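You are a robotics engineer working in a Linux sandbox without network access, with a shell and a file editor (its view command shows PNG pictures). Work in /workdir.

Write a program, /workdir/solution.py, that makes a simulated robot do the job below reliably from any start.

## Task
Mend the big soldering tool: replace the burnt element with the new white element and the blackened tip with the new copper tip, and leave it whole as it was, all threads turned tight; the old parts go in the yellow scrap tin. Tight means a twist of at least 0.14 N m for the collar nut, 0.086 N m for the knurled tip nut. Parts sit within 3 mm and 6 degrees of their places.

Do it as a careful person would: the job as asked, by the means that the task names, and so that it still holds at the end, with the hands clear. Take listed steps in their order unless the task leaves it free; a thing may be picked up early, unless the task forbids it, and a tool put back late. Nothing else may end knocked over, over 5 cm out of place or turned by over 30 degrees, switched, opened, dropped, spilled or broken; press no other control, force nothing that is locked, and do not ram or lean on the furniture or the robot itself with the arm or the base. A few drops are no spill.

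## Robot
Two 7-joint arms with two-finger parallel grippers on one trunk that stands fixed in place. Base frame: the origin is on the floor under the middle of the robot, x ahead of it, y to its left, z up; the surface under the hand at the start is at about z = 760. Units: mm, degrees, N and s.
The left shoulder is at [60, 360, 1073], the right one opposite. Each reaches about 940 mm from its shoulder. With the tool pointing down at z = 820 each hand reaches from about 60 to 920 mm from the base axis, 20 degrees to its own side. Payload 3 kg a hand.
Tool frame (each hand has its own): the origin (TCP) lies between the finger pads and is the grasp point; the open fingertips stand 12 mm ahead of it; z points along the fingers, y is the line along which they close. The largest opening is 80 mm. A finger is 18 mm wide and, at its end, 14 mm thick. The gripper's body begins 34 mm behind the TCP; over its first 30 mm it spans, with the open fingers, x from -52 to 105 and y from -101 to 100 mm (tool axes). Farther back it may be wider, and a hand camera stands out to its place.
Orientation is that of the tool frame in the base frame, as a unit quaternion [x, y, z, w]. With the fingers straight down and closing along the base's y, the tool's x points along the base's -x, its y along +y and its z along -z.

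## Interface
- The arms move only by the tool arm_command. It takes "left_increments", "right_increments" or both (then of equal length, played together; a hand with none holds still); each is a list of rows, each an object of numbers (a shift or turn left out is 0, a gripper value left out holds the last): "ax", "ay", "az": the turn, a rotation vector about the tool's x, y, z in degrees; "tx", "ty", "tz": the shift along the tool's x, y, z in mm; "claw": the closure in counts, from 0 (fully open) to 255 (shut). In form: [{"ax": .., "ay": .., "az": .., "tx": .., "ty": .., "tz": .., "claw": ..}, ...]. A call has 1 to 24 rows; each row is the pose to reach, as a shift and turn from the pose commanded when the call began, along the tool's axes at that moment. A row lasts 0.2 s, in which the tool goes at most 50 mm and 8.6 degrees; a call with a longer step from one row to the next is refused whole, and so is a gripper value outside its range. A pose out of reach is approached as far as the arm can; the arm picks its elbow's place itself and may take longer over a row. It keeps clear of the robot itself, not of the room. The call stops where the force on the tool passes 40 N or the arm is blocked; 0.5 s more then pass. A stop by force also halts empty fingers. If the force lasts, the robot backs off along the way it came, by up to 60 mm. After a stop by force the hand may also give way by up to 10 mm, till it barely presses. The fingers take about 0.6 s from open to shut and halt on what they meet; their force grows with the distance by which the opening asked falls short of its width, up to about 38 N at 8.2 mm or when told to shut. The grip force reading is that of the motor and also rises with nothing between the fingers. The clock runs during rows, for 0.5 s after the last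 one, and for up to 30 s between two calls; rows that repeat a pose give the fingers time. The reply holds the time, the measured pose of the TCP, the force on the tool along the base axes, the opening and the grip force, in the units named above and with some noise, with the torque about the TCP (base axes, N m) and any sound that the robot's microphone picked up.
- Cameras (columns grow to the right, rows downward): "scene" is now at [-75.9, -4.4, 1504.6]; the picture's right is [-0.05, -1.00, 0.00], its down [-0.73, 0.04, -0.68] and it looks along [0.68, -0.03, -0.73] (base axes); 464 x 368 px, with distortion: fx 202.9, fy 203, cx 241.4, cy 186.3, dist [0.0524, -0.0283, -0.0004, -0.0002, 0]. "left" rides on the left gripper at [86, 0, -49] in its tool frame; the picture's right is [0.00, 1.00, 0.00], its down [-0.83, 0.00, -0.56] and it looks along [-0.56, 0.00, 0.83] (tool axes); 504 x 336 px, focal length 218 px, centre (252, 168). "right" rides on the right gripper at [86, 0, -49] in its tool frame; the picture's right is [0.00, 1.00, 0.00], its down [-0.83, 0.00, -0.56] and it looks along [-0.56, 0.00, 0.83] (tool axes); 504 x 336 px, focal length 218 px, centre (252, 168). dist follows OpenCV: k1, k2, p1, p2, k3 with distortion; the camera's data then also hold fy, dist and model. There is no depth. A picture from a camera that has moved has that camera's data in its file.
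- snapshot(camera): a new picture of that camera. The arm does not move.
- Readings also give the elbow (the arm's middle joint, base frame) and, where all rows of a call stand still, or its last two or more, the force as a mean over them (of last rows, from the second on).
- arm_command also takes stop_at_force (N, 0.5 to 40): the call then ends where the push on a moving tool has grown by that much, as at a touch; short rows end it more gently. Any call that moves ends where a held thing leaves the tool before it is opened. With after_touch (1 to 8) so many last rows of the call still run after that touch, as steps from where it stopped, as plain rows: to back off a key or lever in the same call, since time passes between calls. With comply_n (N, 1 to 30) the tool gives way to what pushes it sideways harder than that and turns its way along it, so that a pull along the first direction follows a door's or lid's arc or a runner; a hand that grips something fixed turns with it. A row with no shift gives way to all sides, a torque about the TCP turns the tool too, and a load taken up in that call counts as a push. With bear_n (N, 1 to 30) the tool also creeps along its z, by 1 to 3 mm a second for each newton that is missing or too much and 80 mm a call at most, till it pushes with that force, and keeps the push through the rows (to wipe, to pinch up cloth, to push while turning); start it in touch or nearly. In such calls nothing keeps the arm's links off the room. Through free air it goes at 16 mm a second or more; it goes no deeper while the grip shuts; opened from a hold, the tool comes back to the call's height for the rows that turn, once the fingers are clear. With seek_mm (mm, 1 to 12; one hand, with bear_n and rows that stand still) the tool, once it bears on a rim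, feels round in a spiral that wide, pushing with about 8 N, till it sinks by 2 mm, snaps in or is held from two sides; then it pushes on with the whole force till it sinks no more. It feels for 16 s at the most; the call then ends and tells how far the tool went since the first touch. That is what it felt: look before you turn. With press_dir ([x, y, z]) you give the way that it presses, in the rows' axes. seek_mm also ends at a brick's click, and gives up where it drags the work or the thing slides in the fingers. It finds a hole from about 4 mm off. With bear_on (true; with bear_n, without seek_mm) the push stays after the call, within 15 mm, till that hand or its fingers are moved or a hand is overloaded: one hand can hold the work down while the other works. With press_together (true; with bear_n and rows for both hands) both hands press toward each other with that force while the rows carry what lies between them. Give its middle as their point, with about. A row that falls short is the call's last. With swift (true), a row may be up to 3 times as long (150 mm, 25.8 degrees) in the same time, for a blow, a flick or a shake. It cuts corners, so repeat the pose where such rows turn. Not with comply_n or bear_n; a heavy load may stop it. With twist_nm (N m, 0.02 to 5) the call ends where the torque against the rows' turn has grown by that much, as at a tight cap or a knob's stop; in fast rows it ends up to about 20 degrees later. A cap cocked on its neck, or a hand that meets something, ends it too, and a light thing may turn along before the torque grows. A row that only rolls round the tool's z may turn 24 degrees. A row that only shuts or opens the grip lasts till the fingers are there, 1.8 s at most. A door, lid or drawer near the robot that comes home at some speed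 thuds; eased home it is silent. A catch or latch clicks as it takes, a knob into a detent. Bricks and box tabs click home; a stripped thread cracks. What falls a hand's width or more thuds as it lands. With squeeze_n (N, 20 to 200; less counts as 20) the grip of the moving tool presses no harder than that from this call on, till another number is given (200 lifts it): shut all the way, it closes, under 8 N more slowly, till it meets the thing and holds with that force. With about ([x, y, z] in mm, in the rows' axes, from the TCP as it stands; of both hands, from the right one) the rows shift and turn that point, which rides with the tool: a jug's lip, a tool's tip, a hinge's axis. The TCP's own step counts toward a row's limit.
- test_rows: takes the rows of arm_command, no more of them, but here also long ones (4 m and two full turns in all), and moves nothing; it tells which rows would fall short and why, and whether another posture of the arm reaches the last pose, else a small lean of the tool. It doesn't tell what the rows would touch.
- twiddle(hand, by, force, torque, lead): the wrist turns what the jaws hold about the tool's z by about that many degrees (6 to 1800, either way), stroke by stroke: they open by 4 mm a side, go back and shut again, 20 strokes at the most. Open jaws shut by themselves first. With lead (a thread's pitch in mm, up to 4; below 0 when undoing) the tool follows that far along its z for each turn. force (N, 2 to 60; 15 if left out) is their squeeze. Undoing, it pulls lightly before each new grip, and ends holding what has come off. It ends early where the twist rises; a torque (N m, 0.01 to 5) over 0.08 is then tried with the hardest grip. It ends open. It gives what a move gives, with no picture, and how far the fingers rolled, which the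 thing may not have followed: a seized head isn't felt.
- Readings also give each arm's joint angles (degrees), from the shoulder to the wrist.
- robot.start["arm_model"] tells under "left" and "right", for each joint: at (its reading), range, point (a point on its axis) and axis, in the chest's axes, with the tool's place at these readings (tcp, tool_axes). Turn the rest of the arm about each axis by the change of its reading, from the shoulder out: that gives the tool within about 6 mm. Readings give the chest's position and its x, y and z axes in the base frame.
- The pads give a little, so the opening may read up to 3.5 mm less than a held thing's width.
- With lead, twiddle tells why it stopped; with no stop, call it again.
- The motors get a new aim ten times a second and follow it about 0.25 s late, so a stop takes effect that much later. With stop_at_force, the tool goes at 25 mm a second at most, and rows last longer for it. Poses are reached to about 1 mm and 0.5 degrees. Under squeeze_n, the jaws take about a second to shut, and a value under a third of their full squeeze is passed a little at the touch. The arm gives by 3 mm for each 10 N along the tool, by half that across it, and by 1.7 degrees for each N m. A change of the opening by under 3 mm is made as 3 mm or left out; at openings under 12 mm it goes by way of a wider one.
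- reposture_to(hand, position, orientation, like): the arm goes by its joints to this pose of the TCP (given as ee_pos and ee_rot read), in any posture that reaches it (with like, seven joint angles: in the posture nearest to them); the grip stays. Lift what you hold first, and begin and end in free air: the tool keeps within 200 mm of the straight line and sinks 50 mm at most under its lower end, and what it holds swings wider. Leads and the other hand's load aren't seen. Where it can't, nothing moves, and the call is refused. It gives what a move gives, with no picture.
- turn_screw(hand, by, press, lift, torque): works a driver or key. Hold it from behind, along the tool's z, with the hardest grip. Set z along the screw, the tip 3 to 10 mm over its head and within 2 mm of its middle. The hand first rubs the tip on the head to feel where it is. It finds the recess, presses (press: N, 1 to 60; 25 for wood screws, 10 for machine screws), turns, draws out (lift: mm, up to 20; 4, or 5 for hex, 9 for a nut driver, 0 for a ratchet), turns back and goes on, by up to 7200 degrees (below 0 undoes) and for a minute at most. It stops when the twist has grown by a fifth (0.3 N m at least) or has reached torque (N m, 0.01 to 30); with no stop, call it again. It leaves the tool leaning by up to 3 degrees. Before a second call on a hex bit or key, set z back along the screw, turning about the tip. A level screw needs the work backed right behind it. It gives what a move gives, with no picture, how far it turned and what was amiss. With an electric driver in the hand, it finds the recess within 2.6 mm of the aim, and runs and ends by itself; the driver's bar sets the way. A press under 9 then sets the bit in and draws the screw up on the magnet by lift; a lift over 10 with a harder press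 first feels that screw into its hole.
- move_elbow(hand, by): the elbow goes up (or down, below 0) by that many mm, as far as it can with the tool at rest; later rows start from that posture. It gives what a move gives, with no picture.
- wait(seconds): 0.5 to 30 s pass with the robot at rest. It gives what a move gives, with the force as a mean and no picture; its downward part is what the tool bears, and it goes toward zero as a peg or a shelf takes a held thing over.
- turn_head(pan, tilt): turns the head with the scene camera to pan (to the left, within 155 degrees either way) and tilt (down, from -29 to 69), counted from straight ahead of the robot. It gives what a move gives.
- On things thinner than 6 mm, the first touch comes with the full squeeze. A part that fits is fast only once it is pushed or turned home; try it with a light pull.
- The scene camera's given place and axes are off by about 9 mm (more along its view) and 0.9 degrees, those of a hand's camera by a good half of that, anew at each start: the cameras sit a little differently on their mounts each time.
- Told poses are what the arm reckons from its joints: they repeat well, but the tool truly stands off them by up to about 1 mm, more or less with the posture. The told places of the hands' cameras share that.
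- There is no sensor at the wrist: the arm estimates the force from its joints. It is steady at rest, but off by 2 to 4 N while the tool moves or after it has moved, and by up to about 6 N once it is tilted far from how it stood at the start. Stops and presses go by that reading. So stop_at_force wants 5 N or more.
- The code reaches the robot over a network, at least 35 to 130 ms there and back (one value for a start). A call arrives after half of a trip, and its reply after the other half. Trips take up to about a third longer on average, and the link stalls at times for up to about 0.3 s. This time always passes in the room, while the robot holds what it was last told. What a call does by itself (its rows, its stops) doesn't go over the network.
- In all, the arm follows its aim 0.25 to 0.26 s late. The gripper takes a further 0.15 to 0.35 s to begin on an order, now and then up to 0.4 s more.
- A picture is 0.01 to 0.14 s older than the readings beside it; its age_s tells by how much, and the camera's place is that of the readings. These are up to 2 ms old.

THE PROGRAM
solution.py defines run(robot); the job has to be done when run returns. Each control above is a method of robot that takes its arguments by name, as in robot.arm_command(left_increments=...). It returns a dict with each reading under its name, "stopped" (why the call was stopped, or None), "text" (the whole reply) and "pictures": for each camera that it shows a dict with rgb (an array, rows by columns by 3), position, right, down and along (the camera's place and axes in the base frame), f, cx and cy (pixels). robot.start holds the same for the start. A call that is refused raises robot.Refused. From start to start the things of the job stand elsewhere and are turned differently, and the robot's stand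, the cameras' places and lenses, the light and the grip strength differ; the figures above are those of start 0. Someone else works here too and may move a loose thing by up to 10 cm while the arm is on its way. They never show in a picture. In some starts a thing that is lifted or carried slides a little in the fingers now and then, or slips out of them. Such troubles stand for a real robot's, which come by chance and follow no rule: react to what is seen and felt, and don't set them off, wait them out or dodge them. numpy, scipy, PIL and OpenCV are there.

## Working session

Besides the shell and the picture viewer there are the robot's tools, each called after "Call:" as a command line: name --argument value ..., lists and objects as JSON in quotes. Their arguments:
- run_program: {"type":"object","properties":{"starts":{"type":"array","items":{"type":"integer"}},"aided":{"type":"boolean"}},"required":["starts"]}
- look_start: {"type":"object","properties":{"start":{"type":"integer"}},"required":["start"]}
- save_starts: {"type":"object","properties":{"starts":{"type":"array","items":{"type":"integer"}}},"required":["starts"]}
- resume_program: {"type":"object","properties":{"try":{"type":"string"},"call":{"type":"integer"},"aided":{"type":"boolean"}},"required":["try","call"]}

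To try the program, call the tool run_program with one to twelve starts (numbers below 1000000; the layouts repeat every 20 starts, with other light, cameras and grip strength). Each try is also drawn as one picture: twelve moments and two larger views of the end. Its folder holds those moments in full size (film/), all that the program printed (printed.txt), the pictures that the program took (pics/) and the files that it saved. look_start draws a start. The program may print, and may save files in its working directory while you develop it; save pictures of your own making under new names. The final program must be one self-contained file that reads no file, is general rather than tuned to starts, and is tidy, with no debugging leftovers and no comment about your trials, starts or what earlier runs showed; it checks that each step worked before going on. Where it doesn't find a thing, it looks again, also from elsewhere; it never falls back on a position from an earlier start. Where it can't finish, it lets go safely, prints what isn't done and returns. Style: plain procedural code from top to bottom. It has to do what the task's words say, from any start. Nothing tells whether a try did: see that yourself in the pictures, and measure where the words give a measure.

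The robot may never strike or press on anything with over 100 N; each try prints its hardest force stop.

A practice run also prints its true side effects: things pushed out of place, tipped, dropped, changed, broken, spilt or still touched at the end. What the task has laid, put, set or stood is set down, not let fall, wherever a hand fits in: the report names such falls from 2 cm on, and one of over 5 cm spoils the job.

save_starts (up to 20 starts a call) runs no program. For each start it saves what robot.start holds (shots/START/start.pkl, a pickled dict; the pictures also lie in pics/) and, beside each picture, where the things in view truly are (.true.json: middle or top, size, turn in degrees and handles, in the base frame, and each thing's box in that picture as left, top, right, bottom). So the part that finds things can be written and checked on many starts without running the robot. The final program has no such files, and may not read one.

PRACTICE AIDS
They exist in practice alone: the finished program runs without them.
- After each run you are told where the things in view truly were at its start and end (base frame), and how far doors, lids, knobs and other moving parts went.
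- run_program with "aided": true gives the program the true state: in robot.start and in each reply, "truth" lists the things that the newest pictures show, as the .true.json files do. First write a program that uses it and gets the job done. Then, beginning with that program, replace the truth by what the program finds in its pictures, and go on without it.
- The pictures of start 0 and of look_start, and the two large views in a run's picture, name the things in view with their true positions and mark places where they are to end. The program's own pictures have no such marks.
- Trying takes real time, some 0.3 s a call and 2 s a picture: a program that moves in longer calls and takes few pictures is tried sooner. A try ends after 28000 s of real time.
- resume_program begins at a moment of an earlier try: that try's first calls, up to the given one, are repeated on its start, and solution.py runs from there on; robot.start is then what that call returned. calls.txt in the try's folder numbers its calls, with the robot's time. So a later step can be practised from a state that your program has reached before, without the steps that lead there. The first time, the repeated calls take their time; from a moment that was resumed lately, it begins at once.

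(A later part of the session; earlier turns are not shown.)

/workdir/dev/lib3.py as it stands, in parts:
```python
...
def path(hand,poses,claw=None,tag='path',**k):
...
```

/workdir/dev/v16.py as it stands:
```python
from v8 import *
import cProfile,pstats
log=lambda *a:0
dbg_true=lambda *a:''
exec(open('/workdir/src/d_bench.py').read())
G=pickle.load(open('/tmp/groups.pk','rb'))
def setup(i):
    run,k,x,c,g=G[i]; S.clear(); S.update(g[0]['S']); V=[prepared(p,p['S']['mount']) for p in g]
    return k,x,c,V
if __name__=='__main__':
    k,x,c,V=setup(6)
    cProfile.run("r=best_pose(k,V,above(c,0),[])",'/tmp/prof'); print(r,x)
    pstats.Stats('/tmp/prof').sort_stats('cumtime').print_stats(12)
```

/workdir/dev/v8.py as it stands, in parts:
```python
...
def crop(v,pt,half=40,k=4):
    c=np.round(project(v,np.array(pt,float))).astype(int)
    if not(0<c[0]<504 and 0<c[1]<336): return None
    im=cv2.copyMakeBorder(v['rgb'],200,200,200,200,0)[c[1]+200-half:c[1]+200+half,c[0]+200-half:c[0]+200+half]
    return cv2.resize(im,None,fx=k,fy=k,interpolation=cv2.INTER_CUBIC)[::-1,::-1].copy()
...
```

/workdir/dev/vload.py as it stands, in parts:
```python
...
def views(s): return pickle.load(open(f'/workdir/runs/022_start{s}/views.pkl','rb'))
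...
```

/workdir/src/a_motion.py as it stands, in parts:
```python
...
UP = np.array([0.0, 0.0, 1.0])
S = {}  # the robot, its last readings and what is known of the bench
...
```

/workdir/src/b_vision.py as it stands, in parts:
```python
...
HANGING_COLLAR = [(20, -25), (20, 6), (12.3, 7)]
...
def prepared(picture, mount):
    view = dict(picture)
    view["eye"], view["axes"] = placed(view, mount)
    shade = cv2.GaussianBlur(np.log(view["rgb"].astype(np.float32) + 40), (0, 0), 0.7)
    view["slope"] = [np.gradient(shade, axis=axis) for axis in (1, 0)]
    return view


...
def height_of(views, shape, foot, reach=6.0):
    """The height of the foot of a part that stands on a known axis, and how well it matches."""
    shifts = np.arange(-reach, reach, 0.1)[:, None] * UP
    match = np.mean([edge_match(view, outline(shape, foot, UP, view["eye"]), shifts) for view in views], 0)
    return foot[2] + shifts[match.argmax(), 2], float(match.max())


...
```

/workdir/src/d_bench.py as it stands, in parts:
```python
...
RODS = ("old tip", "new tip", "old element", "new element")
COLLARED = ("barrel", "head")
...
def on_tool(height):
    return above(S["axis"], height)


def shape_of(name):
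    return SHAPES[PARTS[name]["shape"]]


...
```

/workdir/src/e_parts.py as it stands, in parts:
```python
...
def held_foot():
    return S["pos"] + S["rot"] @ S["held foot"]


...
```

```bash
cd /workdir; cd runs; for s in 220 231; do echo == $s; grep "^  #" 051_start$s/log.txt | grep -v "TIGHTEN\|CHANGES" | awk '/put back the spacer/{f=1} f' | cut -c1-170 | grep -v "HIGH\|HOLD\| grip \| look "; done
```

```text
== 220
  # STEP put back the spacer
  # CLOSE spacer [ 389.7 -171.9  759.7] [ 0.7 -1.6  0.2] 0.50 true [-0.7  0.9  0.3] yaw -22 tilt 0
  # HELD spacer down 16.2 [-9.2 -0.  12.6] true-est [-2.9 -0.2  2.5] tilt 0
  # CAUGHT spacer 16.2
  # HELD spacer again 3.9 [-9.2 -0.  12.6] true-est [-3.  -0.   2.1] tilt 0
  # BUILT spacer 0 0.15 true [-0.2  1.   0.5] yaw -128 tilt 0
  # STEP put back barrel, shield and collar
  # TEST barrel
  # CLOSE barrel [ 417.5 -219.6  758.8] [-0.6  0.  -0.7] 0.48 true [-0.5  0.6  1.2] yaw -121 tilt 0
  # FORCED SLIP barrel
  # DROPPED barrel [ 418.8 -220.9 1033.6] true [ -15.8    6.9 -280.6] yaw -83 tilt 92
  # SEARCH barrel [ 400.9 -217.   759.9] 0.15
  # INSPECT barrel [ 405.9 -200.3] h100 up 0.08 0.39 [ 370.8 -211.4  774.4] -3/2; true [ 403. -214.  753.] yaw -83 tilt 92
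  # PINCH barrel 15.2 12.7 177.0 20.0 axis -3
  # STOOD barrel 57.1 57.4 [ 416.6 -218.6] 113 -72 true [ 0.2 -0.7  0.8] yaw 137 tilt 1
  # SEARCH barrel [ 419.9 -223.1  758.8] 0.37
  # INSPECT barrel [ 419.9 -223.1] h100 up 0.32 0.16 [ 418.8 -211.4  773.9] -153/2; true [ 418. -220.  760.] yaw 137 tilt 0
  # CLOSE barrel [ 420.3 -224.6  759.4] [ 0.2  0.2 -0.4] 0.29 true [-2.3  4.6  0.6] yaw 137 tilt 0
  # HELD barrel down 39.7 [-0.1 -0.  58. ] true-est [ 2.8 -0.4 -0.8] tilt 0
  # CAUGHT barrel 39.7
  # HELD barrel again -0.5 [-0.1 -0.  58. ] true-est [ 2.   0.3 -1. ] tilt 0
  # BUILT barrel 0 0.21 true [-1.2  0.   0.5] yaw 149 tilt 0
  # STEP fit the copper tip
  # CLOSE new tip [686.8 -63.9 759.8] [-0.1  0.   0. ] 0.36 true [-0.8 -0.1  1.2] yaw 45 tilt 0
  # HELD new tip down -0.1 [ 0.7 -0.  37.8] true-est [ 1.4  0.1 -1.6] tilt 0
  # BUILT new tip 0 0.36 true [-1.2  0.   1.5] yaw 45 tilt 0
  # STEP put back the sleeve
  # TEST sleeve
  # CLOSE sleeve [ 485.  -244.7  759.8] [ 0.2 -0.   0.3] 0.50 true [ 0.  -0.3  0.2] yaw -120 tilt 0
  # PINCH sleeve 15.6 11.8 7.105427357601002e-15 32.0 axis -180
  # STOOD sleeve 15.5 16.0 [ 396.5 -251.1] 65 -48 true [-0.2  1.  -2.3] yaw -29 tilt 80
  # TESTLAY sleeve None
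  # SEARCH sleeve [ 535.4 -172.2  757.7] 0.20
  # INSPECT sleeve [ 389.  -254.7] h101 up -0.11 0.30 [ 391.3 -264.4  766.6] 64/4; true [ 395. -256.  756.] yaw -25 tilt 93
  # PINCH sleeve 15.4 11.8 63.74999999999994 -48.0 axis 64
  # STOOD sleeve 15.9 16.0 [ 478.7 -239.4] -37 32 true [-0.4  0.2 -0.8] yaw -146 tilt 13
  # SEARCH sleeve [ 483.4 -242.6  758.9] 0.35
  # INSPECT sleeve [ 483.4 -242.6] h99 up -0.17 -0.17 [ 478.1 -224.9  766.1] -143/4; true [ 558. -246.  760.] yaw -148 tilt 0
  # SEARCH sleeve [ 559.2 -246.8  758.6] 0.32
  # INSPECT sleeve [ 559.2 -246.8] h210 up 0.46 0.42 [ 559.  -246.7  777.4] 0/90; true [ 558. -246.  760.] yaw -148 tilt 0
  # CLOSE sleeve [ 558.2 -245.9  759.9] [-0.6  0.1  0.3] 0.44 true [-0.2 -0.1  0.1] yaw -148 tilt 0
  # HELD sleeve down -0.5 [ 0.   0.  17.5] true-est [-0.7  0.2 -1. ] tilt 0
  # BUILT sleeve 0 0.21 true [-0.2  0.   0.5] yaw -104 tilt 0
  # STEP put back the tip nut
  # CLOSE tip nut [ 449.9 -280.   759.7] [ 0.7 -0.4  0.2] 0.55 true [-0.9 -0.   0.3] yaw 38 tilt 0
  # HELD tip nut down -0.3 [-0.2 -0.  17.4] true-est [ 0.6 -0.2 -0.8] tilt 1
  # BUILT tip nut 0 0.25 true [-1.2  0.   0.5] yaw 37 tilt 0
  # STEP tighten the tip nut
  # NUT 2.2 0.22 true [0.8 1.  0.5] yaw -139 tilt 0
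  # NUT -0.1 0.23 true [0.8 0.  0.5] yaw 41 tilt 0
  # STEP tighten the collar nut
  # COLLAR 88.0 0.10 true [ 3.8 -2.  23.5] yaw 105 tilt 6
  # GIVEUP the collar nut is not to be seen on the tool
== 231
  # STEP put back the spacer
  # CLOSE spacer [ 454.  -102.2  761.5] [-0.7  0.4  0.5] 0.49 true [ 1.   1.2 -1.5] yaw -107 tilt 0
  # HELD spacer down 0.3 [-11.7  -0.   16. ] true-est [-2.  -1.   0.2] tilt 0
  # BUILT spacer 0 0.27 true [ 1.6 -1.1 -1. ] yaw 165 tilt 0
  # STEP put back barrel, shield and collar
  # TEST barrel
  # CLOSE barrel [ 411.6 -152.1  761.1] [-0.8  0.   0.1] 0.47 true [ 1.4  0.1 -1.1] yaw -121 tilt 0
  # FORCED SLIP barrel
  # DROPPED barrel [ 411.6 -152.3 1036.1] true [ -18.6    1.3 -282.1] yaw -101 tilt 92
  # SEARCH barrel [ 379.3 -150.9  761.1] 0.14
  # INSPECT barrel [ 392.  -132.4] h96 up 0.07 0.42 [ 359.8 -144.3  776. ] -12/2; true [ 393. -151.  754.] yaw -101 tilt 92
  # PINCH barrel 12.8 12.5 -12.000000000000028 0.0 axis -12
  # STOOD barrel 12.5 18.9 [ 409.9 -281.1] -45 0 true [ 12.8 -11.6  -0.8] yaw -134 tilt 92
  # SEARCH barrel [ 382.  -257.7  761.2] 0.13
  # INSPECT barrel [ 396.2 -242.4] h95 up 0.09 0.41 [ 368.7 -241.6  776.7] -45/2; true [ 393. -264.  754.] yaw -134 tilt 92
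  # PINCH barrel 14.0 12.5 135.0 20.0 axis -45
  # STOOD barrel 53.2 56.4 [ 380.  -253.7] 111 -72 true [ 0.9 -0.5  2.2] yaw 178 tilt 1
  # SEARCH barrel [ 381.3 -257.5  760.9] 0.36
  # INSPECT barrel [ 381.3 -257.5] h95 up 0.32 0.17 [ 399.4 -242.2  780.7] -84/10; true [ 381. -254.  760.] yaw 178 tilt 0
  # CLOSE barrel [ 381.4 -259.1  761.2] [0.1 0.1 0. ] 0.30 true [-0.4  5.1 -1.2] yaw 178 tilt 0
  # HELD barrel down 40.2 [-0.1 -0.  57.1] true-est [ 1.1 -0.1  1.2] tilt 0
  # CAUGHT barrel 40.2
  # HELD barrel again 0.1 [-0.1 -0.  57.1] true-est [1.5 0.5 1.1] tilt 0
  # BUILT barrel 0 0.19 true [ 0.6 -1.1 -1. ] yaw -168 tilt 0
  # STEP fit the copper tip
  # CLOSE new tip [648.9 -98.8 762.2] [0.8 0.2 0.3] 0.43 true [ 2.1 -0.2 -1.2] yaw 45 tilt 0
  # HELD new tip down -0.3 [ 0.6  0.  37. ] true-est [-1.7 -0.5 -0.3] tilt 1
  # BUILT new tip 0 0.37 true [ 1.6 -1.1 -0. ] yaw 45 tilt 0
  # STEP put back the sleeve
  # CLOSE sleeve [ 446.5 -279.   760.5] [-0.7  0.  -0.5] 0.51 true [ 1.5  0.  -0.5] yaw -99 tilt 0
  # HELD sleeve down -0.3 [ 0.4  0.  17.8] true-est [-1.9 -0.2  0.7] tilt 0
  # BUILT sleeve 0 0.29 true [ 2.6 -1.1 -1. ] yaw -116 tilt 0
  # STEP put back the tip nut
  # TEST tip nut
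  # CLOSE tip nut [ 411.3 -314.3  761.2] [-0.4  0.1  0.2] 0.57 true [ 1.7  0.3 -1.2] yaw 37 tilt 0
  # PINCH tip nut 14.0 19.8 0.0 32.0 axis -180
  # STOOD tip nut 14.0 16.0 [ 413.4 -172.6] 138 -48 true [ 1.3 -0.1 -5.9] yaw -145 tilt 80
  # TESTLAY tip nut None
  # CLOSE tip nut [ 414.7 -175.3  761.7] [-2.   1.6  0.7] -0.05 true [ 4.3  2.3 -5.7] yaw -132 tilt 90
  # SEARCH tip nut [ 415.8 -173.8  760.9] 0.35
  # INSPECT tip nut [ 415.8 -173.8] h95 up -0.02 0.37 [ 423.6 -179.7  771.5] 139/-0; true [ 419. -173.  756.] yaw -132 tilt 90
  # PINCH tip nut 14.1 20.5 138.75 -48.0 axis 139
  # STOOD tip nut 14.1 16.0 [ 409.4 -312.6] -39 32 true [ 1.1  0.6 -2.2] yaw 16 tilt 11
  # SEARCH tip nut [ 407.6 -312.4  762.7] 0.52
  # INSPECT tip nut [ 407.6 -312.4] h95 up 0.55 0.31 [ 408.4 -313.7  777.5] 0/90; true [ 410. -313.  760.] yaw 16 tilt 0
  # CLOSE tip nut [ 407.8 -313.9  761.3] [-0.6 -0.4  0.2] 0.55 true [ 2.2  0.9 -1.3] yaw 16 tilt 0
  # HELD tip nut down -0.2 [-0.5  0.  16.9] true-est [-2.7 -0.5  0.8] tilt 1
  # BUILT tip nut 0 0.29 true [ 1.6 -0.1 -1. ] yaw 17 tilt 0
  # STEP tighten the tip nut
  # NUT -0.4 0.26 true [ 0.6 -0.1 -1. ] yaw -176 tilt 0
  # STEP tighten the collar nut
  # COLLAR 87.1 0.10 true [-1.4  2.9 22. ] yaw -102 tilt 6
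  # GIVEUP the collar nut is not to be seen on the tool
```

```bash
cd /workdir/runs; echo == 233; grep "^  #" 051_start233/log.txt | awk '/scrap the burnt/{f=1} f' | cut -c1-170; tail -32 051_start233/log.txt | cut -c1-190
```

```text
== 233
  # STEP scrap the burnt element
  # HELD old element grip [-0.1 -0.  54.6] true-est [-1.2 -0.1 -0.8] tilt 0
  # TIN [630.8  90.9 759.2] 44 0.85 [328]
  # TIN2 [ 0. -2.  0.] 44 0.57 44 -20
  # TIN3 [ 0.4  0.8 18.6]
  # TIN [630.8  90.9 759.2] 44 0.85 [300]
  # TIN2 [ 0. -2.  0.] 44 0.57 44 -20
  # TIN3 [ 0.5  0.6 18. ]
  # TIN [630.8  90.9 759.2] 44 0.85 [288]
  # TIN2 [ 0. -2.  0.] 44 0.56 44 -20
  # TIN3 [ 0.7  0.2 17.6]
  # TIN [630.8  90.9 759.2] 44 0.85 [288]
  # TIN2 [-2. -2.  0.] 44 0.56 44 -20
  # TIN3 [ 0.8  0.9 17.2]
  # GIVEUP the way into the scrap tin is blocked
  # HOLD old element 15.4 0.17
  # HELD old element look [-0.1 -0.  54.6] true-est [ 2.2 -0.9 18.1] tilt 6
  # HELD old element down 17.0 [-0.1 -0.  54.6] true-est [ 1.9 -1.3 16.2] tilt 6
  # HOLD old element 15.7 0.20
  # HELD old element look [-0.1 -0.  54.6] true-est [ 2.5 -0.6 16.6] tilt 6
331 lower<park<let_go p 490.6,3.1,840.3 y-10 t0 e 0.4,0.2,0.5 er 0.1,-0.4,0.1 F -0.3,-1.7,-2.3 M 0.38,-0.15,-0.13 w 6.6 g 40.4 J 37,24,3,125,-2,32,52
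      T burnt:489,4,768-835/-122/6
332 settle<lower<park p 491.4,3.5,831.6 y-10 t0 e 1.2,0.6,3.8 er 0,0.2,0.1 F -0.6,-0.3,9.1 M -0.11,0.01,-0.12 w 6.6 g 41.2 J 37,25,3,124,-2,31,51
      T burnt:489,4,760-827/-122/7
333 settle<lower<park p 491.2,3.7,831.6 y-10 t0 e 1,0.8,3.8 er 0.2,-0.1,0.1 F 0.4,-0.7,17 M -0.15,0.01,-0.22 w 6.6 g 40.8 J 37,25,3,124,-2,31,52
334 settle<lower<park p 491.2,3.6,831.5 y-10 t0 e 1,0.7,3.7 er 0.2,-0.7,0.1 F 1.1,-2.3,23.2 M 0.17,-0.04,-0.16 w 6.6 g 40.5 J 38,25,2,125,-3,30,52
335 settle<lower<park p 491.2,3.9,831.4 y-10 t0 e 1,1,3.6 er 0.2,-0,0.1 F 2.6,-1.6,29 M -0.03,0.11,-0.15 w 6.6 g 41.0 J 37,25,3,124,-2,31,51
      T burnt:489,4,760-827/-121/7
336 lower<park<let_go p 491,4.4,830.8 y-10 t0 e 0.8,1.5,0 er 0.5,-0,-0.1 F 1,-1.3,1.1 M 0.13,0.03,-0.07 w 6.6 g 40.7 J 37,25,3,124,-2,31,51 stop_at_force=6
     | stopped in row 4 (right hand): the force on the tool changed by as much as was asked; the commanded pose now l
      T burnt:489,4,760-827/-121/6
  # HELD old element down 17.0 [-0.1 -0.  54.6] true-est [ 1.9 -1.3 16.2] tilt 6
337 rise<park<let_go p 491.1,2.6,1034.1 y-10 t0 e 0.9,-0.3,-0.1 er 0.3,-0,-0.1 F 0.8,-0.1,-1.4 M 0.21,-0.02,-0.25 w 6.6 g 40.6 J 36,5,4,118,-0,57,50
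      T burnt:489,3,963-1031/-121/6
338 park<let_go<run p 389.5,-100.1,1032.9 y-25 t0 e 1.4,-0.2,-1.3 er 0.4,-0.2,-0.1 F 1.6,1.1,-0.8 M -0.14,-0.02,-0.1 w 6.6 g 40.7 J 34,-20,4,146,2,54,62
      T burnt:387,-99,962-1029/-136/6
339 look<check_hold<park p 389.2,-99.9,1033.2 y-25 t0 e 1.1,0,-1 er 0.3,-0.2,-0 F 1.4,-0.4,-1 M 0.05,0.03,-0.07 w 6.6 g 41.2 J 34,-20,4,146,2,54,62
      T burnt:387,-99,962-1030/-135/6
340 snap right look<check_hold<park
  # HOLD old element 15.7 0.20
  # HELD old element look [-0.1 -0.  54.6] true-est [ 2.5 -0.6 16.6] tilt 6
341 lower<park<let_go p 389.2,-99.9,1033.2 y-25 t0 e 1.2,0,-1 er 0.3,-0.2,-0 F 1.4,-0.4,-0.8 M 0.03,0.03,-0.07 w 6.6 g 41.0 J 34,-20,4,146,2,54,62
342 lower<park<let_go p 388.7,-98.9,839.3 y-25 t0 e 0.7,1,-0.5 er 0.3,-0.2,-0 F 0.1,-2.2,-1 M 0.27,-0.11,-0.17 w 6.6 g 40.8 J 32,7,6,153,-1,20,64
      T burnt:387,-98,768-836/-135/6
343 settle<lower<park p 389,-99.7,830.7 y-25 t0 e 0,0,0 er 0,0,0 F -0.4,1.7,-1.3 M -0.16,-0.1,-0.03 w 6.6 g 41.3 J 32,8,6,153,-2,19,64
     | stopped in row 1 (right hand): the force on the tool passed its limit at 40 N (the readings are from after the
      T burnt:387,-99,760-827/-135/7
344 let_go<run p 389.1,-98.9,830.5 y-25 t0 e 0.1,0.8,0 er -0.1,-0.1,-0 F 0.4,-0.8,-1.6 M 0.15,-0.04,-0.15 w 6.6 g 41.1 J 33,8,5,152,-3,19,65 stop_at_force=6
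     | stopped in row 3 (right hand): the force on the tool changed by as much as was asked; the commanded pose now l
345 jaws<release<let_go p 389,-98.9,830.5 y-25 t0 e 0,0.8,0 er -0.1,-0.1,-0 F 0.4,-0.8,-1.7 M 0.15,-0.03,-0.15 w 22.8 g 0.2 J 33,8,5,152,-3,19,65
      T burnt:384,-98,760-826/-135/1
346 rise<let_go<run p 388.2,-100.1,1034.2 y-25 t0 e -0.8,-0.4,-0 er -0.2,0,-0 F 1.8,0.4,-0.4 M 0.03,0.15,-0.04 w 22.8 g 0.1 J 32,-20,6,145,2,54,61
```

```bash
cd /workdir/runs; grep "SPACER" 051_start231/log.txt | tr '\n' ' '; echo; grep -h "# COLLAR" 04[1-9]*/log.txt 05*/log.txt | awk '{print $4}' | sort -n | uniq -c | tr '\n' ' '; echo; n=$(grep -n "HELD old element grip" 051_start233/log.txt | cut -d: -f1); sed -n "$((n-2)),$((n+14))p" 051_start233/log.txt | cut -c1-170; echo == 228;  grep "^  #" 051_start228/log.txt | grep -v "TIGHTEN\|CHANGES" | awk '/tighten the collar nut/{f=1} f' | cut -c1-150 | grep -v "HIGH\|HOLD\| grip \| look " | head -50; grep -n -B3 -A2 "passed its limit" 051_start228/log.txt | cut -c1-190
```

```text
  # SPACER 0.01   # SPACER 0.01   # SPACER 0.01   # SPACER 0.01   # SPACER 0.02 
      2 0.10       1 0.14       1 0.15       1 0.18       1 0.20       1 0.21       1 0.23       1 0.25       1 0.28       1 0.29       6 0.30       3 0.31       5 0.32       9 0.33      17 0.34      36 0.35      35 0.36      41 0.37      14 0.38       6 0.39       8 0.40       3 0.41 
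290 take<transfer<transfer p 564.8,-70.6,904.1 y-10 t0 e 0,0.5,-0.1 er -0.1,0,0.2 F -0.5,-1,0.4 M 0.12,-0.2,0.13 w 24.1 g 0.0 J 40,19,-10,120,5,41,36 stop_at_force=8
291 jaws<take<transfer p 564.8,-70.6,903.8 y-10 t0 e 0,0.5,-0.4 er -0.1,0,0.2 F -0.3,-0.7,0.3 M 0.05,-0.23,0.11 w 8.4 g 41.5 J 40,19,-10,120,5,41,36
  # HELD old element grip [-0.1 -0.  54.6] true-est [-1.2 -0.1 -0.8] tilt 0
292 take<transfer<transfer p 565.4,-70.7,910.6 y-10 t0 e 0.6,0.4,0.4 er -0.1,0,0.2 F 0.4,-1.2,0.1 M 0.24,0.11,-0.04 w 8.4 g 40.8 J 40,18,-10,120,5,42,36 stop_at_force=38
      T burnt:566,-71,857-923/-135/0
293 take<transfer<transfer p 565.2,-70.9,942.8 y-10 t0 e 0.4,0.2,0.6 er -0.1,-0.1,0.2 F -0.4,-0.1,0.4 M 0.02,0.04,-0.15 w 6.3 g 40.6 J 40,15,-10,119,4,46,37 stop_at_force
      T burnt:566,-71,871-937/-130/0
294 take<transfer<transfer p 564.8,-71.1,1033.8 y-10 t0 e 0,0,-0.4 er -0.1,0,0.2 F 3.2,0.6,-1.5 M -0.04,0.23,-0.07 w 6.6 g 41.1 J 40,8,-10,114,2,58,38
      T burnt:565,-71,962-1028/-130/0
295 look<find_tin<scrap p 630.6,91.6,1033.9 y-10 t0 e -0.2,0.7,-0.3 er 0,0,0.2 F -0.2,-0.7,0.8 M 0.01,-0.2,-0.15 w 6.6 g 41.5 J 44,35,-8,73,5,72,46
      T burnt:631,91,962-1028/-130/0
296 snap right look<find_tin<scrap
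  # TIN [630.8  90.9 759.2] 44 0.85 [328]
297 scrap<transfer<transfer p 626.6,87.3,1034.8 y44 t0 e 0.4,0.8,0.6 er -0.2,-0.2,0 F 0.8,-0.1,0.4 M 0.02,-0.02,-0.18 w 6.3 g 41.0 J 38,34,1,76,-0,71,-5
      T burnt:627,88,963-1029/-76/0
298 look<scrap<transfer p 626.8,86.6,889 y44 t-20 e 0.6,0.1,-0.2 er 0.1,0,-0.2 F 0.9,-2,-0.9 M 0.14,0.03,-0.18 w 6.3 g 41.1 J 38,62,0,45,-2,93,-5
      T burnt:617,78,818-887/-75/20
== 228
  # STEP tighten the collar nut
  # COLLAR 92.7 0.35 true [-0.2 -1.   3.7] yaw -31 tilt 0
  # SPACER 0.27
  # HELD head down 0.3 [ 0.2 -0.  72.1] true-est [-0.1  0.2  0.6] tilt 1
  # TEST head
  # CLOSE head [ 400.9 -310.9  760.2] [ 0.9 -1.7 -0.1] 0.43 true [ 0.1 -0.1 -0.2] yaw 168 tilt 0
  # FORCED SLIP head
  # DROPPED head [ 400.7 -311.3 1035.6] true [  -6.7  -27.7 -284.6] yaw -34 tilt 97
  # SEARCH head [ 380.1 -349.7  760.1] 0.09
  # INSPECT head [ 414.3 -317.4] h136 up 0.07 0.36 [ 371.9 -360.7  772.7] 45/2; true [ 394. -339.  751.] yaw -34 tilt 97
  # PINCH head 14.6 22.7 45.0 -48.0 axis 45
  # SEARCH head [ 380.5 -351.8  759.7] 0.09
  # INSPECT head [ 417.2 -315.4] h136 up 0.07 0.36 [ 372.  -360.5  782.8] 45/10; true [ 393. -339.  751.] yaw -34 tilt 97
  # PINCH head 39.3 80 44.99999999999997 -48.0 axis 45
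  # SEARCH head [ 380.  -351.9  759.9] 0.08
  # INSPECT head [ 415.1 -315.4] h135 up 0.07 0.37 [ 372.2 -360.3  782.3] 45/10; true [ 393. -339.  751.] yaw -34 tilt 97
  # PINCH head 14.7 22.7 44.99999999999997 -48.0 axis 45
  # SEARCH head [ 385.6 -347.5  760.1] 0.09
  # INSPECT head [ 417.3 -315.2] h136 up 0.07 0.38 [ 372.  -360.4  782.3] 45/10; true [ 393. -339.  751.] yaw -34 tilt 97
  # PINCH head 14.7 22.7 44.99999999999997 -48.0 axis 45
  # SEARCH head [ 380.6 -351.6  760.3] 0.08
  # INSPECT head [ 415.1 -315.3] h136 up 0.07 0.37 [ 372.  -360.6  782.5] 45/10; true [ 393. -339.  751.] yaw -34 tilt 97
  # PINCH head 33.0 80 44.99999999999997 -48.0 axis 45
  # SEARCH head [ 380.8 -351.9  760.3] 0.09
  # INSPECT head [ 417.1 -315.5] h136 up 0.07 0.37 [ 372.1 -360.3  782.4] 45/10; true [ 393. -339.  751.] yaw -34 tilt 97
  # PINCH head 28.2 80 44.99999999999997 -48.0 axis 45
  # SEARCH head [ 379.8 -351.8  760.1] 0.08
  # INSPECT head [ 417.2 -315.2] h136 up 0.07 0.38 [ 372.1 -360.3  782.3] 45/10; true [ 393. -339.  751.] yaw -34 tilt 97
  # PINCH head 14.7 22.7 44.99999999999997 -48.0 axis 45
  # SEARCH head [ 380.5 -352.5  760.1] 0.09
  # INSPECT head [ 417.2 -315.1] h135 up 0.08 0.37 [ 369.6 -357.6  782.7] 42/10; true [ 394. -339.  751.] yaw -34 tilt 97
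  # PINCH head 36.0 80 42.0 -48.0 axis 42
  # SEARCH head [ 380.6 -351.7  759.9] 0.09
  # INSPECT head [ 417.3 -315.1] h136 up 0.07 0.38 [ 372.1 -360.7  782.5] 45/10; true [ 394. -339.  751.] yaw -34 tilt 97
  # PINCH head 14.5 22.7 44.99999999999997 -48.0 axis 45
  # SEARCH head [ 380.  -352.5  760. ] 0.08
  # INSPECT head [ 417.2 -315.6] h135 up 0.07 0.38 [ 372.5 -360.6  782.5] 45/10; true [ 394. -339.  751.] yaw -34 tilt 97
  # PINCH head 14.5 23.2 44.99999999999997 -48.0 axis 45
  # SEARCH head [ 385.9 -347.4  759.9] 0.09
  # INSPECT head [ 417.6 -315.5] h136 up 0.07 0.38 [ 372.6 -360.   782.5] 45/10; true [ 394. -338.  751.] yaw -35 tilt 97
  # PINCH head 14.5 23.0 44.99999999999997 -48.0 axis 45
  # GIVEUP the head could not be moved
1827-1283 undo_collar<close_up<run p 447.3,-148.8,885.7 y180 t-77 e 0.1,0.2,0.4 er 0.1,-0.2,0 F -1.4,-1.4,-0.4 M 0.41,-0.15,0.45 w 38.9 g 32.4 J 32,8,11,161,-134,70,-10 stop_at_force=8
1828-      T barrel:451,-149,876-938/167/0 shield:451,-149,878-910/-164/0 copper:450,-149,922-980/-43/0 sleeve:451,-149,940-958/127/0 white:450,-149,850-916/-14/0 collar:451,-148,863-894/152
1829-1284 undo_collar<close_up<run p 447.1,-149.9,882.7 y180 t-77 e 0,0,0 er 0,0,0 F 0.2,0.4,-0.3 M 0.63,0.13,0.48 w 38.9 g 32.0 J 32,8,11,160,-134,70,-10 stop_at_force=6
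1830:     | stopped in row 4 (right hand): the force on the tool passed its limit at 40 N (the readings are from after the
1831-      T barrel:451,-150,876-938/167/0 shield:451,-149,878-910/165/0 copper:450,-150,922-980/-43/0 sleeve:451,-150,940-958/127/0 collar:450,-150,859-891/151/1 knurled:451,-150,928-945/-9
1832-1285 jaws<leave_collar<undo_collar p 447.1,-149.9,882.9 y180 t-77 e 0,0,0.2 er 0,0,0 F 0.4,0.6,0 M 0.64,0.13,0.48 w 57.8 g 0.0 J 32,8,11,160,-134,70,-10
```

```bash
cd /workdir/dev; sed -n 1,25p v1.py | cut -c1-200; cat > v23.py <<'E'
from v16 import *
import glob
out=[]; sp=[]
for run in sorted(os.path.basename(r) for r in glob.glob('/workdir/runs/051_*')+glob.glob('/workdir/runs/045_*')+glob.glob('/workdir/runs/044_*')+glob.glob('/workdir/runs/050_*')):
    f=open(f'/workdir/runs/{run}/views.pk','rb')
    while 1:
        try: p=pickle.load(f)
        except EOFError: break
        h=p['S'].get('holding')
        if 'check_hold' in p['who'] or h in RODS and 'find_tin' in p['who']: out.append(dict(p,run=run))
        if 'leave_spacer' in p['who'] : sp.append(dict(p,run=run))
pickle.dump(out,open('/tmp/hold.pk','wb')); pickle.dump(sp,open('/tmp/sp.pk','wb')); print(len(out),len(sp))
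def load(p): return prepared(dict(p,rgb=cv2.imdecode(p['png'],1)),p['S']['mount'])
ims=[]
for p in [q for q in sp if q['run'].endswith('231')][:2]+[q for q in sp if q['run'].endswith('225')][:2]:
    S.update(p['S']); ims.append(crop(load(p),on_tool(110),50,4))
cv2.imwrite('/tmp/m.png',np.hstack(ims)[...,::-1])
E
python3 v23.py
```

```text
from lib import *
import collections
def pk(run):
    f=open(f'/workdir/runs/{run}/views.pk','rb')
    while True:
        try: p=pickle.load(f)
        except EOFError: return
        p['rgb']=cv2.imdecode(p['png'],1); yield p
def tin_filling(view, tin, yaw):
    spots = grid(50, 2.0)
    spots = spots[np.abs(spots[:, 1]) <= 28]
    floor = tin + 8 * UP + spots[:, :1] * heading(yaw) + spots[:, 1:2] * heading(yaw + 90)
    y = sample(yellowness(view), project(view, floor[None]))[0]
    return 4 * np.sum(y < 0.5 * np.percentile(y, 75)), round(float(np.percentile(y,75)),2)
if __name__=='__main__':
  D=collections.defaultdict(list)
  for d in sorted(glob.glob('/workdir/runs/02[45]*')):
    run=os.path.basename(d); o=[]
    for p in pk(run):
        s=p['S']
        if 'check_hold' in p['who']:
            v=prepared(p,s['mount']); n=s['holding']
            sh={'barrel':HANGING_BARREL,'new element':SHAPES['element'],'new tip':SHAPES['tip']}.get(n) or SHAPES[n]
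            ft=s['pos']+s['rot']@s['held foot']
            z,m=height_of([v],sh,ft,14); z0,m0=height_of([v],sh,ft,2)
367 55
```

View /tmp/m.png

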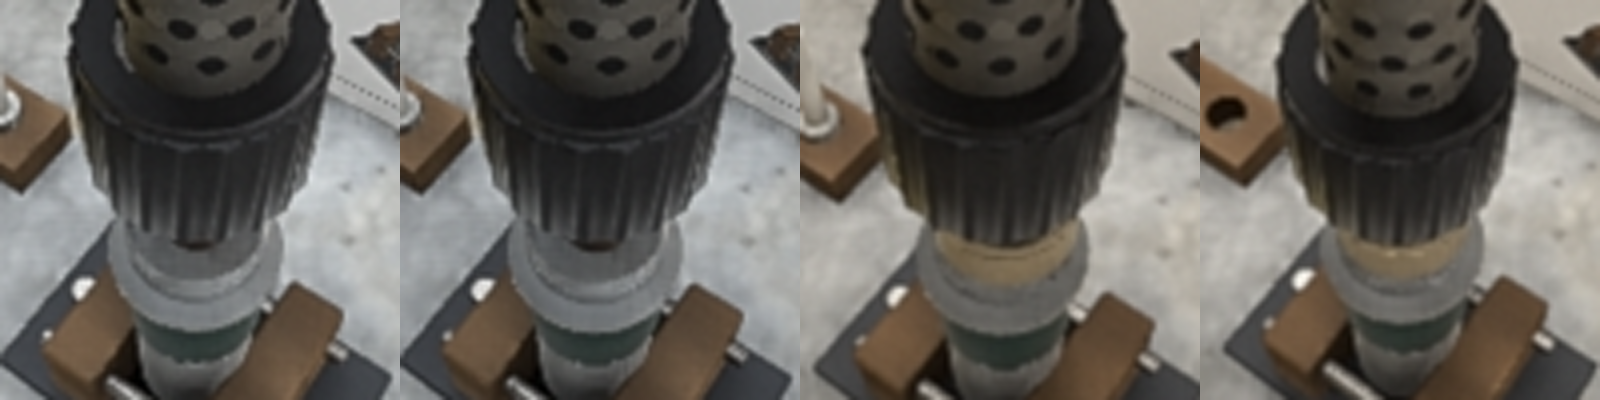

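```bash
cd /workdir/runs; awk '/lift off barrel/{f=1} /scrap the burnt/{f=0} f' 051_start231/log.txt | cut -c1-175 | sed 's/ er .* w / w /; s/ J .*//' | head -70
```

```text
  # STEP lift off barrel, shield and collar
237 rest<straighten_arm<take p 457.6,-168.5,1160.7 y173 t0 e -0.1,0.2,0.7 w 58.1 g 0.0
238 rest<straighten_arm<take p 451.5,-377.5,1210.3 y29 t0 e 0.2,0.6,0.3 w 58.1 g 0.0
239 rest<straighten_arm<take p 449.8,-419.4,1220.6 y0 t0 e -0.2,0.6,0.6 w 58.1 g 0.1
240 straighten_arm<take<transfer p 449.7,-419.3,1221 y0 t0 e -0.3,0.7,1 w 58.1 g 0.0
241 over_tool<take<transfer p 529.2,-176.7,1220.9 y-0 t0 e 0.8,0.2,-0.1 w 29.3 g 0.1
242 over_tool<take<transfer p 529.1,-176.8,1220.6 y-10 t0 e 0.7,0.1,-0.4 w 29.3 g 0.1
243 settle<take<transfer p 529.3,-176.9,956.5 y-10 t0 e 0.9,0,-0.5 w 29.3 g 0.0
244 settle<take<transfer p 529.1,-176.9,956.3 y-10 t0 e 0.7,0,-0.7 w 29.3 g 0.0
245 settle<take<transfer p 527.6,-177.6,957.7 y-10 t0 e -0.8,-0.7,0.7 w 29.3 g 0.1
246 settle<take<transfer p 528,-176.6,957.7 y-10 t0 e -0.4,0.3,0.7 w 29.3 g 0.0
247 take<transfer<transfer p 528.5,-177,935.3 y-10 t0 e 0.1,-0.1,0.3 w 29.3 g 0.1
248 jaws<take<transfer p 528.4,-176.9,935.4 y-10 t0 e 0,0,0.4 w 12.5 g 29.0
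      T barrel:530,-177,877-939/-120/0 shield:530,-178,879-911/-116/0
  # HELD barrel grip [ 0.   0.  58.4] true-est [-1.6  0.2  0. ] tilt 0
249 take<transfer<transfer p 528.5,-176.9,940.7 y-10 t0 e 0.1,0,-0.3 w 12.5 g 28.7
      T barrel:530,-177,882-944/-120/0 shield:530,-178,884-916/-116/0 collar:530,-177,858-890/125/0
250 take<transfer<transfer p 528,-176.9,972.3 y-10 t0 e -0.4,0,-0.7 w 12.5 g 28.6
      T barrel:530,-177,914-976/-120/0 shield:530,-178,916-948/-116/0 collar:530,-177,889-921/125/0
251 leave_spacer<take<transfer p 528.4,-176.6,972.7 y-10 t0 e 0,0.3,-0.3 w 12.5 g 28.7
252 snap right leave_spacer<take<transfer
  # SPACER 0.01
253 leave_spacer<take<transfer p 528.6,-176.6,973.2 y-10 t0 e 0.2,0.3,0.2 w 12.5 g 28.8
      T barrel:531,-177,915-977/-120/0 shield:530,-178,917-949/-116/0 collar:530,-177,890-921/125/0
254 snap right leave_spacer<take<transfer
  # SPACER 0.01
255 leave_spacer<take<transfer p 528.5,-176.4,973 y-10 t0 e 0.1,0.5,-0 w 12.5 g 28.9
      T barrel:531,-177,914-977/-120/0 shield:530,-178,916-949/-116/0 collar:530,-177,889-921/125/0
256 snap right leave_spacer<take<transfer
  # SPACER 0.01
257 leave_spacer<take<transfer p 528.8,-176.6,973.1 y-10 t0 e 0.4,0.3,0.1 w 12.5 g 28.7
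      T barrel:531,-177,915-977/-120/0 shield:531,-178,917-949/-116/0 collar:531,-177,890-921/125/0
258 snap right leave_spacer<take<transfer
      T collar:531,-177,889-921/125/0
  # SPACER 0.01
259 leave_spacer<take<transfer p 528.5,-176.7,972.9 y-10 t0 e 0.1,0.2,-0.1 w 12.5 g 28.5
      T barrel:530,-177,914-976/-120/0 shield:530,-178,916-948/-116/0 collar:530,-177,889-921/125/0
260 snap right leave_spacer<take<transfer
      T barrel:531,-177,914-976/-120/0
  # SPACER 0.02
261 take<transfer<transfer p 528.5,-177.1,1035.8 y-10 t0 e 0.1,-0.2,-0.2 w 12.5 g 29.4
      T barrel:531,-178,977-1039/-120/0 shield:530,-178,979-1011/-116/0 collar:530,-177,952-984/125/0
262 park<transfer<transfer p 380.4,-254.3,1035.7 y-10 t0 e 0.7,-0.1,-0.3 w 12.5 g 28.3
      T barrel:382,-255,977-1039/-120/0 shield:382,-256,979-1011/-116/0 collar:382,-255,952-984/125/0
263 look<check_hold<park p 380.2,-254.6,1035.8 y-10 t0 e 0.5,-0.4,-0.2 w 12.5 g 28.6
264 snap right look<check_hold<park
      T burnt:530,-177,851-917/-135/0
  # HOLD barrel -0.9 0.30
  # HELD barrel look [ 0.   0.  58.4] true-est [-1.8 -0.1  0.4] tilt 0
265 lower<park<transfer p 380.2,-254.6,1035.8 y-10 t0 e 0.5,-0.4,-0.2 w 12.5 g 29.0
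266 lower<park<transfer p 380.3,-254.7,871.9 y-10 t0 e 0.6,-0.5,0.5 w 12.5 g 29.2
      T barrel:382,-255,813-876/-120/0 shield:381,-254,815-848/-116/0 collar:382,-253,788-820/125/0
267 settle<lower<park p 379.4,-253.6,859.4 y-10 t0 e -0.3,0.6,0 w 12.5 g 29.2
      T barrel:381,-254,801-863/-121/0 shield:380,-254,803-835/-116/0 collar:381,-253,776-808/125/0
268 settle<lower<park p 379.7,-254.8,858.7 y-10 t0 e 0,-0.6,-0.7 w 12.5 g 28.7
      T barrel:381,-255,800-862/-121/0 shield:381,-255,802-835/-116/0 collar:381,-254,775-807/125/0
269 settle<lower<park p 380,-254.8,859.5 y-10 t0 e 0.3,-0.6,0.1 w 12.5 g 29.2
      T barrel:382,-255,801-863/-120/1 shield:381,-255,803-835/-116/1 collar:382,-253,776-808/125/1
270 settle<lower<park p 379.5,-253.3,859.7 y-10 t0 e -0.2,0.9,0.3 w 12.5 g 29.1
      T barrel:381,-254,801-863/-121/0 shield:381,-253,803-835/-116/0 collar:381,-253,776-808/125/0
271 lower<park<transfer p 379.7,-253.8,835.2 y-10 t0 e 0,0.4,0.5 w 12.5 g 28.8
      T barrel:381,-254,777-839/-121/0 shield:381,-254,779-811/-116/0 collar:381,-253,760-791/125/0
272 lower<park<transfer p 379.7,-253.7,834.2 y-10 t0 e 0,0.5,0 w 12.5 g 29.6
     | stopped in row 3 (right hand): the force on the tool changed by as much as was asked; the commanded pose now l
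      T barrel:381,-254,776-838/-121/0 shield:381,-253,778-810/-116/0
  # HELD barrel down 14.8 [ 0.   0.  58.4] true-est [-1.4  0.2 -0.2] tilt 0
273 rise<park<transfer p 379.5,-253.3,1035.8 y-10 t0 e -0.2,0.9,-0.2 w 12.5 g 28.4
      T barrel:381,-254,977-1039/-121/0 shield:382,-254,979-1011/-116/0 collar:382,-254,952-984/126/0
274 park<transfer<transfer p 412.1,-150.8,1035 y-10 t0 e 0.3,1,-1 w 12.5 g 28.9
      T barrel:414,-152,977-1039/-121/0 shield:415,-151,979-1011/-116/0 collar:415,-151,952-983/126/0
```

```bash
cd /workdir/runs; awk '/^274 /{f=1} /scrap the burnt/{f=0} f' 051_start231/log.txt | cut -c1-175 | sed 's/ er .* w / w /; s/ J .*//' | grep "#\|ceramic\|spacer:\|heard\|^27[4-9]\|^28[0-5]" | head -50; grep -c "SPACER" 04[1-9]*/log.txt 05*/log.txt | awk -F: '$2>2' | tr '\n' ' '; grep -h "# SPACER" 04[1-9]*/log.txt 05*/log.txt | awk '{print $3}' | sort -n | uniq -c | tr '\n' ' '
```

```text
274 park<transfer<transfer p 412.1,-150.8,1035 y-10 t0 e 0.3,1,-1 w 12.5 g 28.9
275 look<check_hold<park p 412.2,-151.1,1036.3 y-10 t0 e 0.4,0.7,0.3 w 12.5 g 29.3
276 snap right look<check_hold<park
      T spacer:381,-253,760-776/-122/0
  # HOLD barrel -0.6 0.37
  # HELD barrel look [ 0.   0.  58.4] true-est [-2.2 -0.4 -0.1] tilt 0
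277 lower<park<transfer p 412.2,-151.1,1036.3 y-10 t0 e 0.4,0.7,0.3 w 12.5 g 29.3
278 lower<park<transfer p 411.2,-151.2,871.4 y-10 t0 e -0.6,0.6,0 w 12.5 g 28.6
279 settle<lower<park p 412.6,-151.8,859.4 y-10 t0 e 0.8,0,0 w 12.5 g 28.9
280 settle<lower<park p 412.2,-151.6,858.9 y-10 t0 e 0.4,0.2,-0.5 w 12.5 g 28.7
281 settle<lower<park p 410.9,-152.2,859.9 y-10 t0 e -0.9,-0.4,0.5 w 12.5 g 29.2
282 settle<lower<park p 412.2,-151.7,859.3 y-10 t0 e 0.4,0.1,-0.1 w 12.5 g 29.3
283 lower<park<transfer p 412,-152,834.7 y-10 t0 e 0.2,-0.2,-0 w 12.5 g 28.8
284 lower<park<transfer p 412.2,-151.5,822.8 y-10 t0 e 0.4,0.3,0.4 w 12.5 g 29.2
285 lower<park<transfer p 412.2,-152,818.6 y-10 t0 e 0.4,-0.2,0 w 12.5 g 28.9
  # HELD barrel down -0.8 [ 0.   0.  58.4] true-est [-1.5  0.4  0.2] tilt 0
  # STEP take off the spacer
  # MISSED spacer None 12.9
  # MISSED spacer None 12.5
  # SEARCH spacer [ 405.6 -145.7  761.1] 0.19
  # CHANGES 446,-276:0.127 426,-156:0.120 416,-136:0.114 408,-168:0.093
  # INSPECT spacer [ 426.4 -156.9] h129 up -0.13 -0.05 [ 418.2 -171.   774.8] 120/-0; true [ 381. -253.  760.] yaw -122 tilt 0
  # INSPECT spacer [ 416.4 -136.9] h94 up -0.10 0.01 [ 420.6 -146.3  776.3] -34/-0; true [ 381. -253.  760.] yaw -122 tilt 0
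  # INSPECT spacer [ 408.4 -168.9] h95 up -0.09 -0.07 [ 393.7 -158.4  773.7] 52/-0; true [ 381. -253.  760.] yaw -122 tilt 0
  # SEARCH spacer [ 378.8 -252.   762. ] 0.36
  # CHANGES 414,-310:0.201 570,-26:0.172 550,-16:0.164 390,-156:0.155 386,-246:0.148 426,-154:0.129 418,-138:0.126 446,-276:0.124 368,-150:0.122 624,5:0.057 628,-314:0.046
  # INSPECT spacer [ 378.8 -252. ] h94 up 0.53 0.03 [ 379.4 -253.8  776.5] 0/90; true [ 381. -253.  760.] yaw -122 tilt 0
  # HIGH spacer [ 0.3 -0.1  1.5] 0.46 873.0110260849696 154.83257598507095 64.83257598507095
  # CLOSE spacer [ 379.2 -254.   761.1] [-0.2 -0.3  0.3] 0.45 true [ 1.8  1.  -1.1] yaw -122 tilt 0
      T spacer:380,-253,760-776/-121/0
  # HELD spacer grip [-11.6   0.   15.9] true-est [-1.6 -0.3  0.1] tilt 0
      T spacer:380,-253,766-782/-121/0
      T spacer:380,-253,798-814/-121/0
      T spacer:379,-253,1015-1032/-121/0
      T spacer:455,-100,1015-1031/-106/1
      T spacer:454,-100,1015-1031/-107/0
  # HOLD spacer 0.7 0.17
  # HELD spacer look [-11.6   0.   15.9] true-est [-1.6 -0.5 -0. ] tilt 0
      T spacer:455,-101,786-802/-106/0
      T spacer:455,-101,773-790/-106/0
      T spacer:455,-101,774-791/-107/0
      T spacer:455,-101,773-790/-107/0
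      T spacer:455,-101,763-779/-107/0
      T spacer:455,-101,760-776/-107/0
  # HELD spacer down 0.1 [-11.6   0.   15.9] true-est [-2.  -0.  -0.1] tilt 0
041_start102/log.txt:3 042_start133/log.txt:3 045_start180/log.txt:3 051_start220/log.txt:3 051_start231/log.txt:5       6 0.01       1 0.02       2 0.23       4 0.25      10 0.26      32 0.27      20 0.28      19 0.29      13 0.30       3 0.31       1 0.32 
```

```bash
cd /workdir/dev; cat > v24.py <<'E'
from v16 import *
exec(open('/workdir/src/e_parts.py').read())
NM={'tip nut':'knurled tip nut','sleeve':'tip sleeve','old tip':'blackened tip','barrel':'steel barrel','spacer':'ceramic spacer','old element':'burnt element','new element':'white element','new tip':'copper tip','head':'steel barrel'}
def load(p): return prepared(dict(p,rgb=cv2.imdecode(p['png'],1)),p['S']['mount'])
H=pickle.load(open('/tmp/hold.pk','rb'))
R=collections.defaultdict(list)
for p in H:
    S.clear(); S.update(p['S']); n=S['holding']; x=p['truth'].get(NM[n])
    if n not in RODS or abs(S['tilt'])>3: continue
    v=load(p); ft=held_foot(); true=ft[2]-x['foot_top_z'][0]
    if abs(true)>40: continue
    o=[]
    for sh in (shape_of(n), shape_of(n)[:3] if 'element' in n else shape_of(n)[:5]):
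        h,m=height_of([v],sh,ft-11*UP,14); h0,m0=height_of([v],sh,ft,2.5)
        o.append((ft[2]-h,m,m0))
    R[n].append((p['run'],true,o))
for n,r in R.items():
    print(n,len(r))
    for k in (0,1):
        ok=[e for e in r if abs(e[1])<4.5]
        d=np.array([e[2][k] for e in ok]); bad=np.abs(d[:,0])>4.5
        print('   shape',k,'nominal match min %.2f med %.2f'%(d[:,2].min(),np.median(d[:,2])),'false peaks',[('%.0f'%a,'%.2f'%(b-c)) for a,b,c in d[bad]])
    for e in r:
        if abs(e[1])>=4.5: print('   SLID',e[0],'%.1f'%e[1],np.round(e[2],2).tolist())
E
python3 v24.py
```

```text
old tip 30
   shape 0 nominal match min 0.08 med 0.28 false peaks []
   shape 1 nominal match min 0.09 med 0.24 false peaks []
   SLID 044_start171 13.7 [[12.3, 0.19, 0.08], [12.4, 0.15, 0.02]]
old element 34
   shape 0 nominal match min 0.10 med 0.26 false peaks []
   shape 1 nominal match min 0.13 med 0.33 false peaks []
   SLID 051_start233 17.3 [[15.9, 0.36, 0.17], [16.1, 0.38, 0.08]]
   SLID 051_start233 17.3 [[19.1, 0.44, 0.21], [17.9, 0.43, 0.1]]
   SLID 051_start233 17.4 [[18.4, 0.47, 0.19], [18.3, 0.42, 0.1]]
   SLID 051_start233 17.8 [[19.0, 0.46, 0.19], [18.9, 0.41, 0.09]]
   SLID 051_start233 18.1 [[24.3, 0.29, 0.1], [24.3, 0.3, 0.04]]
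   SLID 051_start233 16.6 [[17.9, 0.24, 0.14], [24.6, 0.2, 0.02]]
new element 28
   shape 0 nominal match min 0.06 med 0.17 false peaks []
   shape 1 nominal match min 0.05 med 0.14 false peaks []
new tip 22
   shape 0 nominal match min 0.13 med 0.25 false peaks []
   shape 1 nominal match min 0.08 med 0.21 false peaks []
   SLID 045_start182 9.7 [[9.3, 0.24, 0.06], [9.5, 0.18, -0.03]]
```

```bash
cd /workdir/dev; python3 - <<'E'
s=open('v24.py').read()
s=s.replace("if n not in RODS or abs(S['tilt'])>3: continue","if n in RODS: continue")
s=s.replace("for sh in (shape_of(n), shape_of(n)[:3] if 'element' in n else shape_of(n)[:5]):","for sh,(c,r) in zip([HANGING_COLLAR+shape_of(n)[3:] if n in COLLARED else shape_of(n)]*2,((11,14),(6,9))):")
s=s.replace("ft-11*UP,14","ft-c*UP,r")
open('v25.py','w').write(s)
E
python3 v25.py
```

```text
tip nut 52
   shape 0 nominal match min 0.20 med 0.36 false peaks []
   shape 1 nominal match min 0.20 med 0.36 false peaks []
sleeve 52
   shape 0 nominal match min 0.20 med 0.35 false peaks []
   shape 1 nominal match min 0.20 med 0.35 false peaks []
barrel 57
   shape 0 nominal match min 0.11 med 0.33 false peaks []
   shape 1 nominal match min 0.11 med 0.33 false peaks []
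spacer 55
   shape 0 nominal match min 0.15 med 0.29 false peaks [('8', '0.01')]
   shape 1 nominal match min 0.15 med 0.29 false peaks [('8', '0.01')]
   SLID 051_start225 5.1 [[5.1, 0.28, 0.13], [5.1, 0.28, 0.13]]
head 37
   shape 0 nominal match min 0.14 med 0.28 false peaks []
   shape 1 nominal match min 0.14 med 0.28 false peaks []
```

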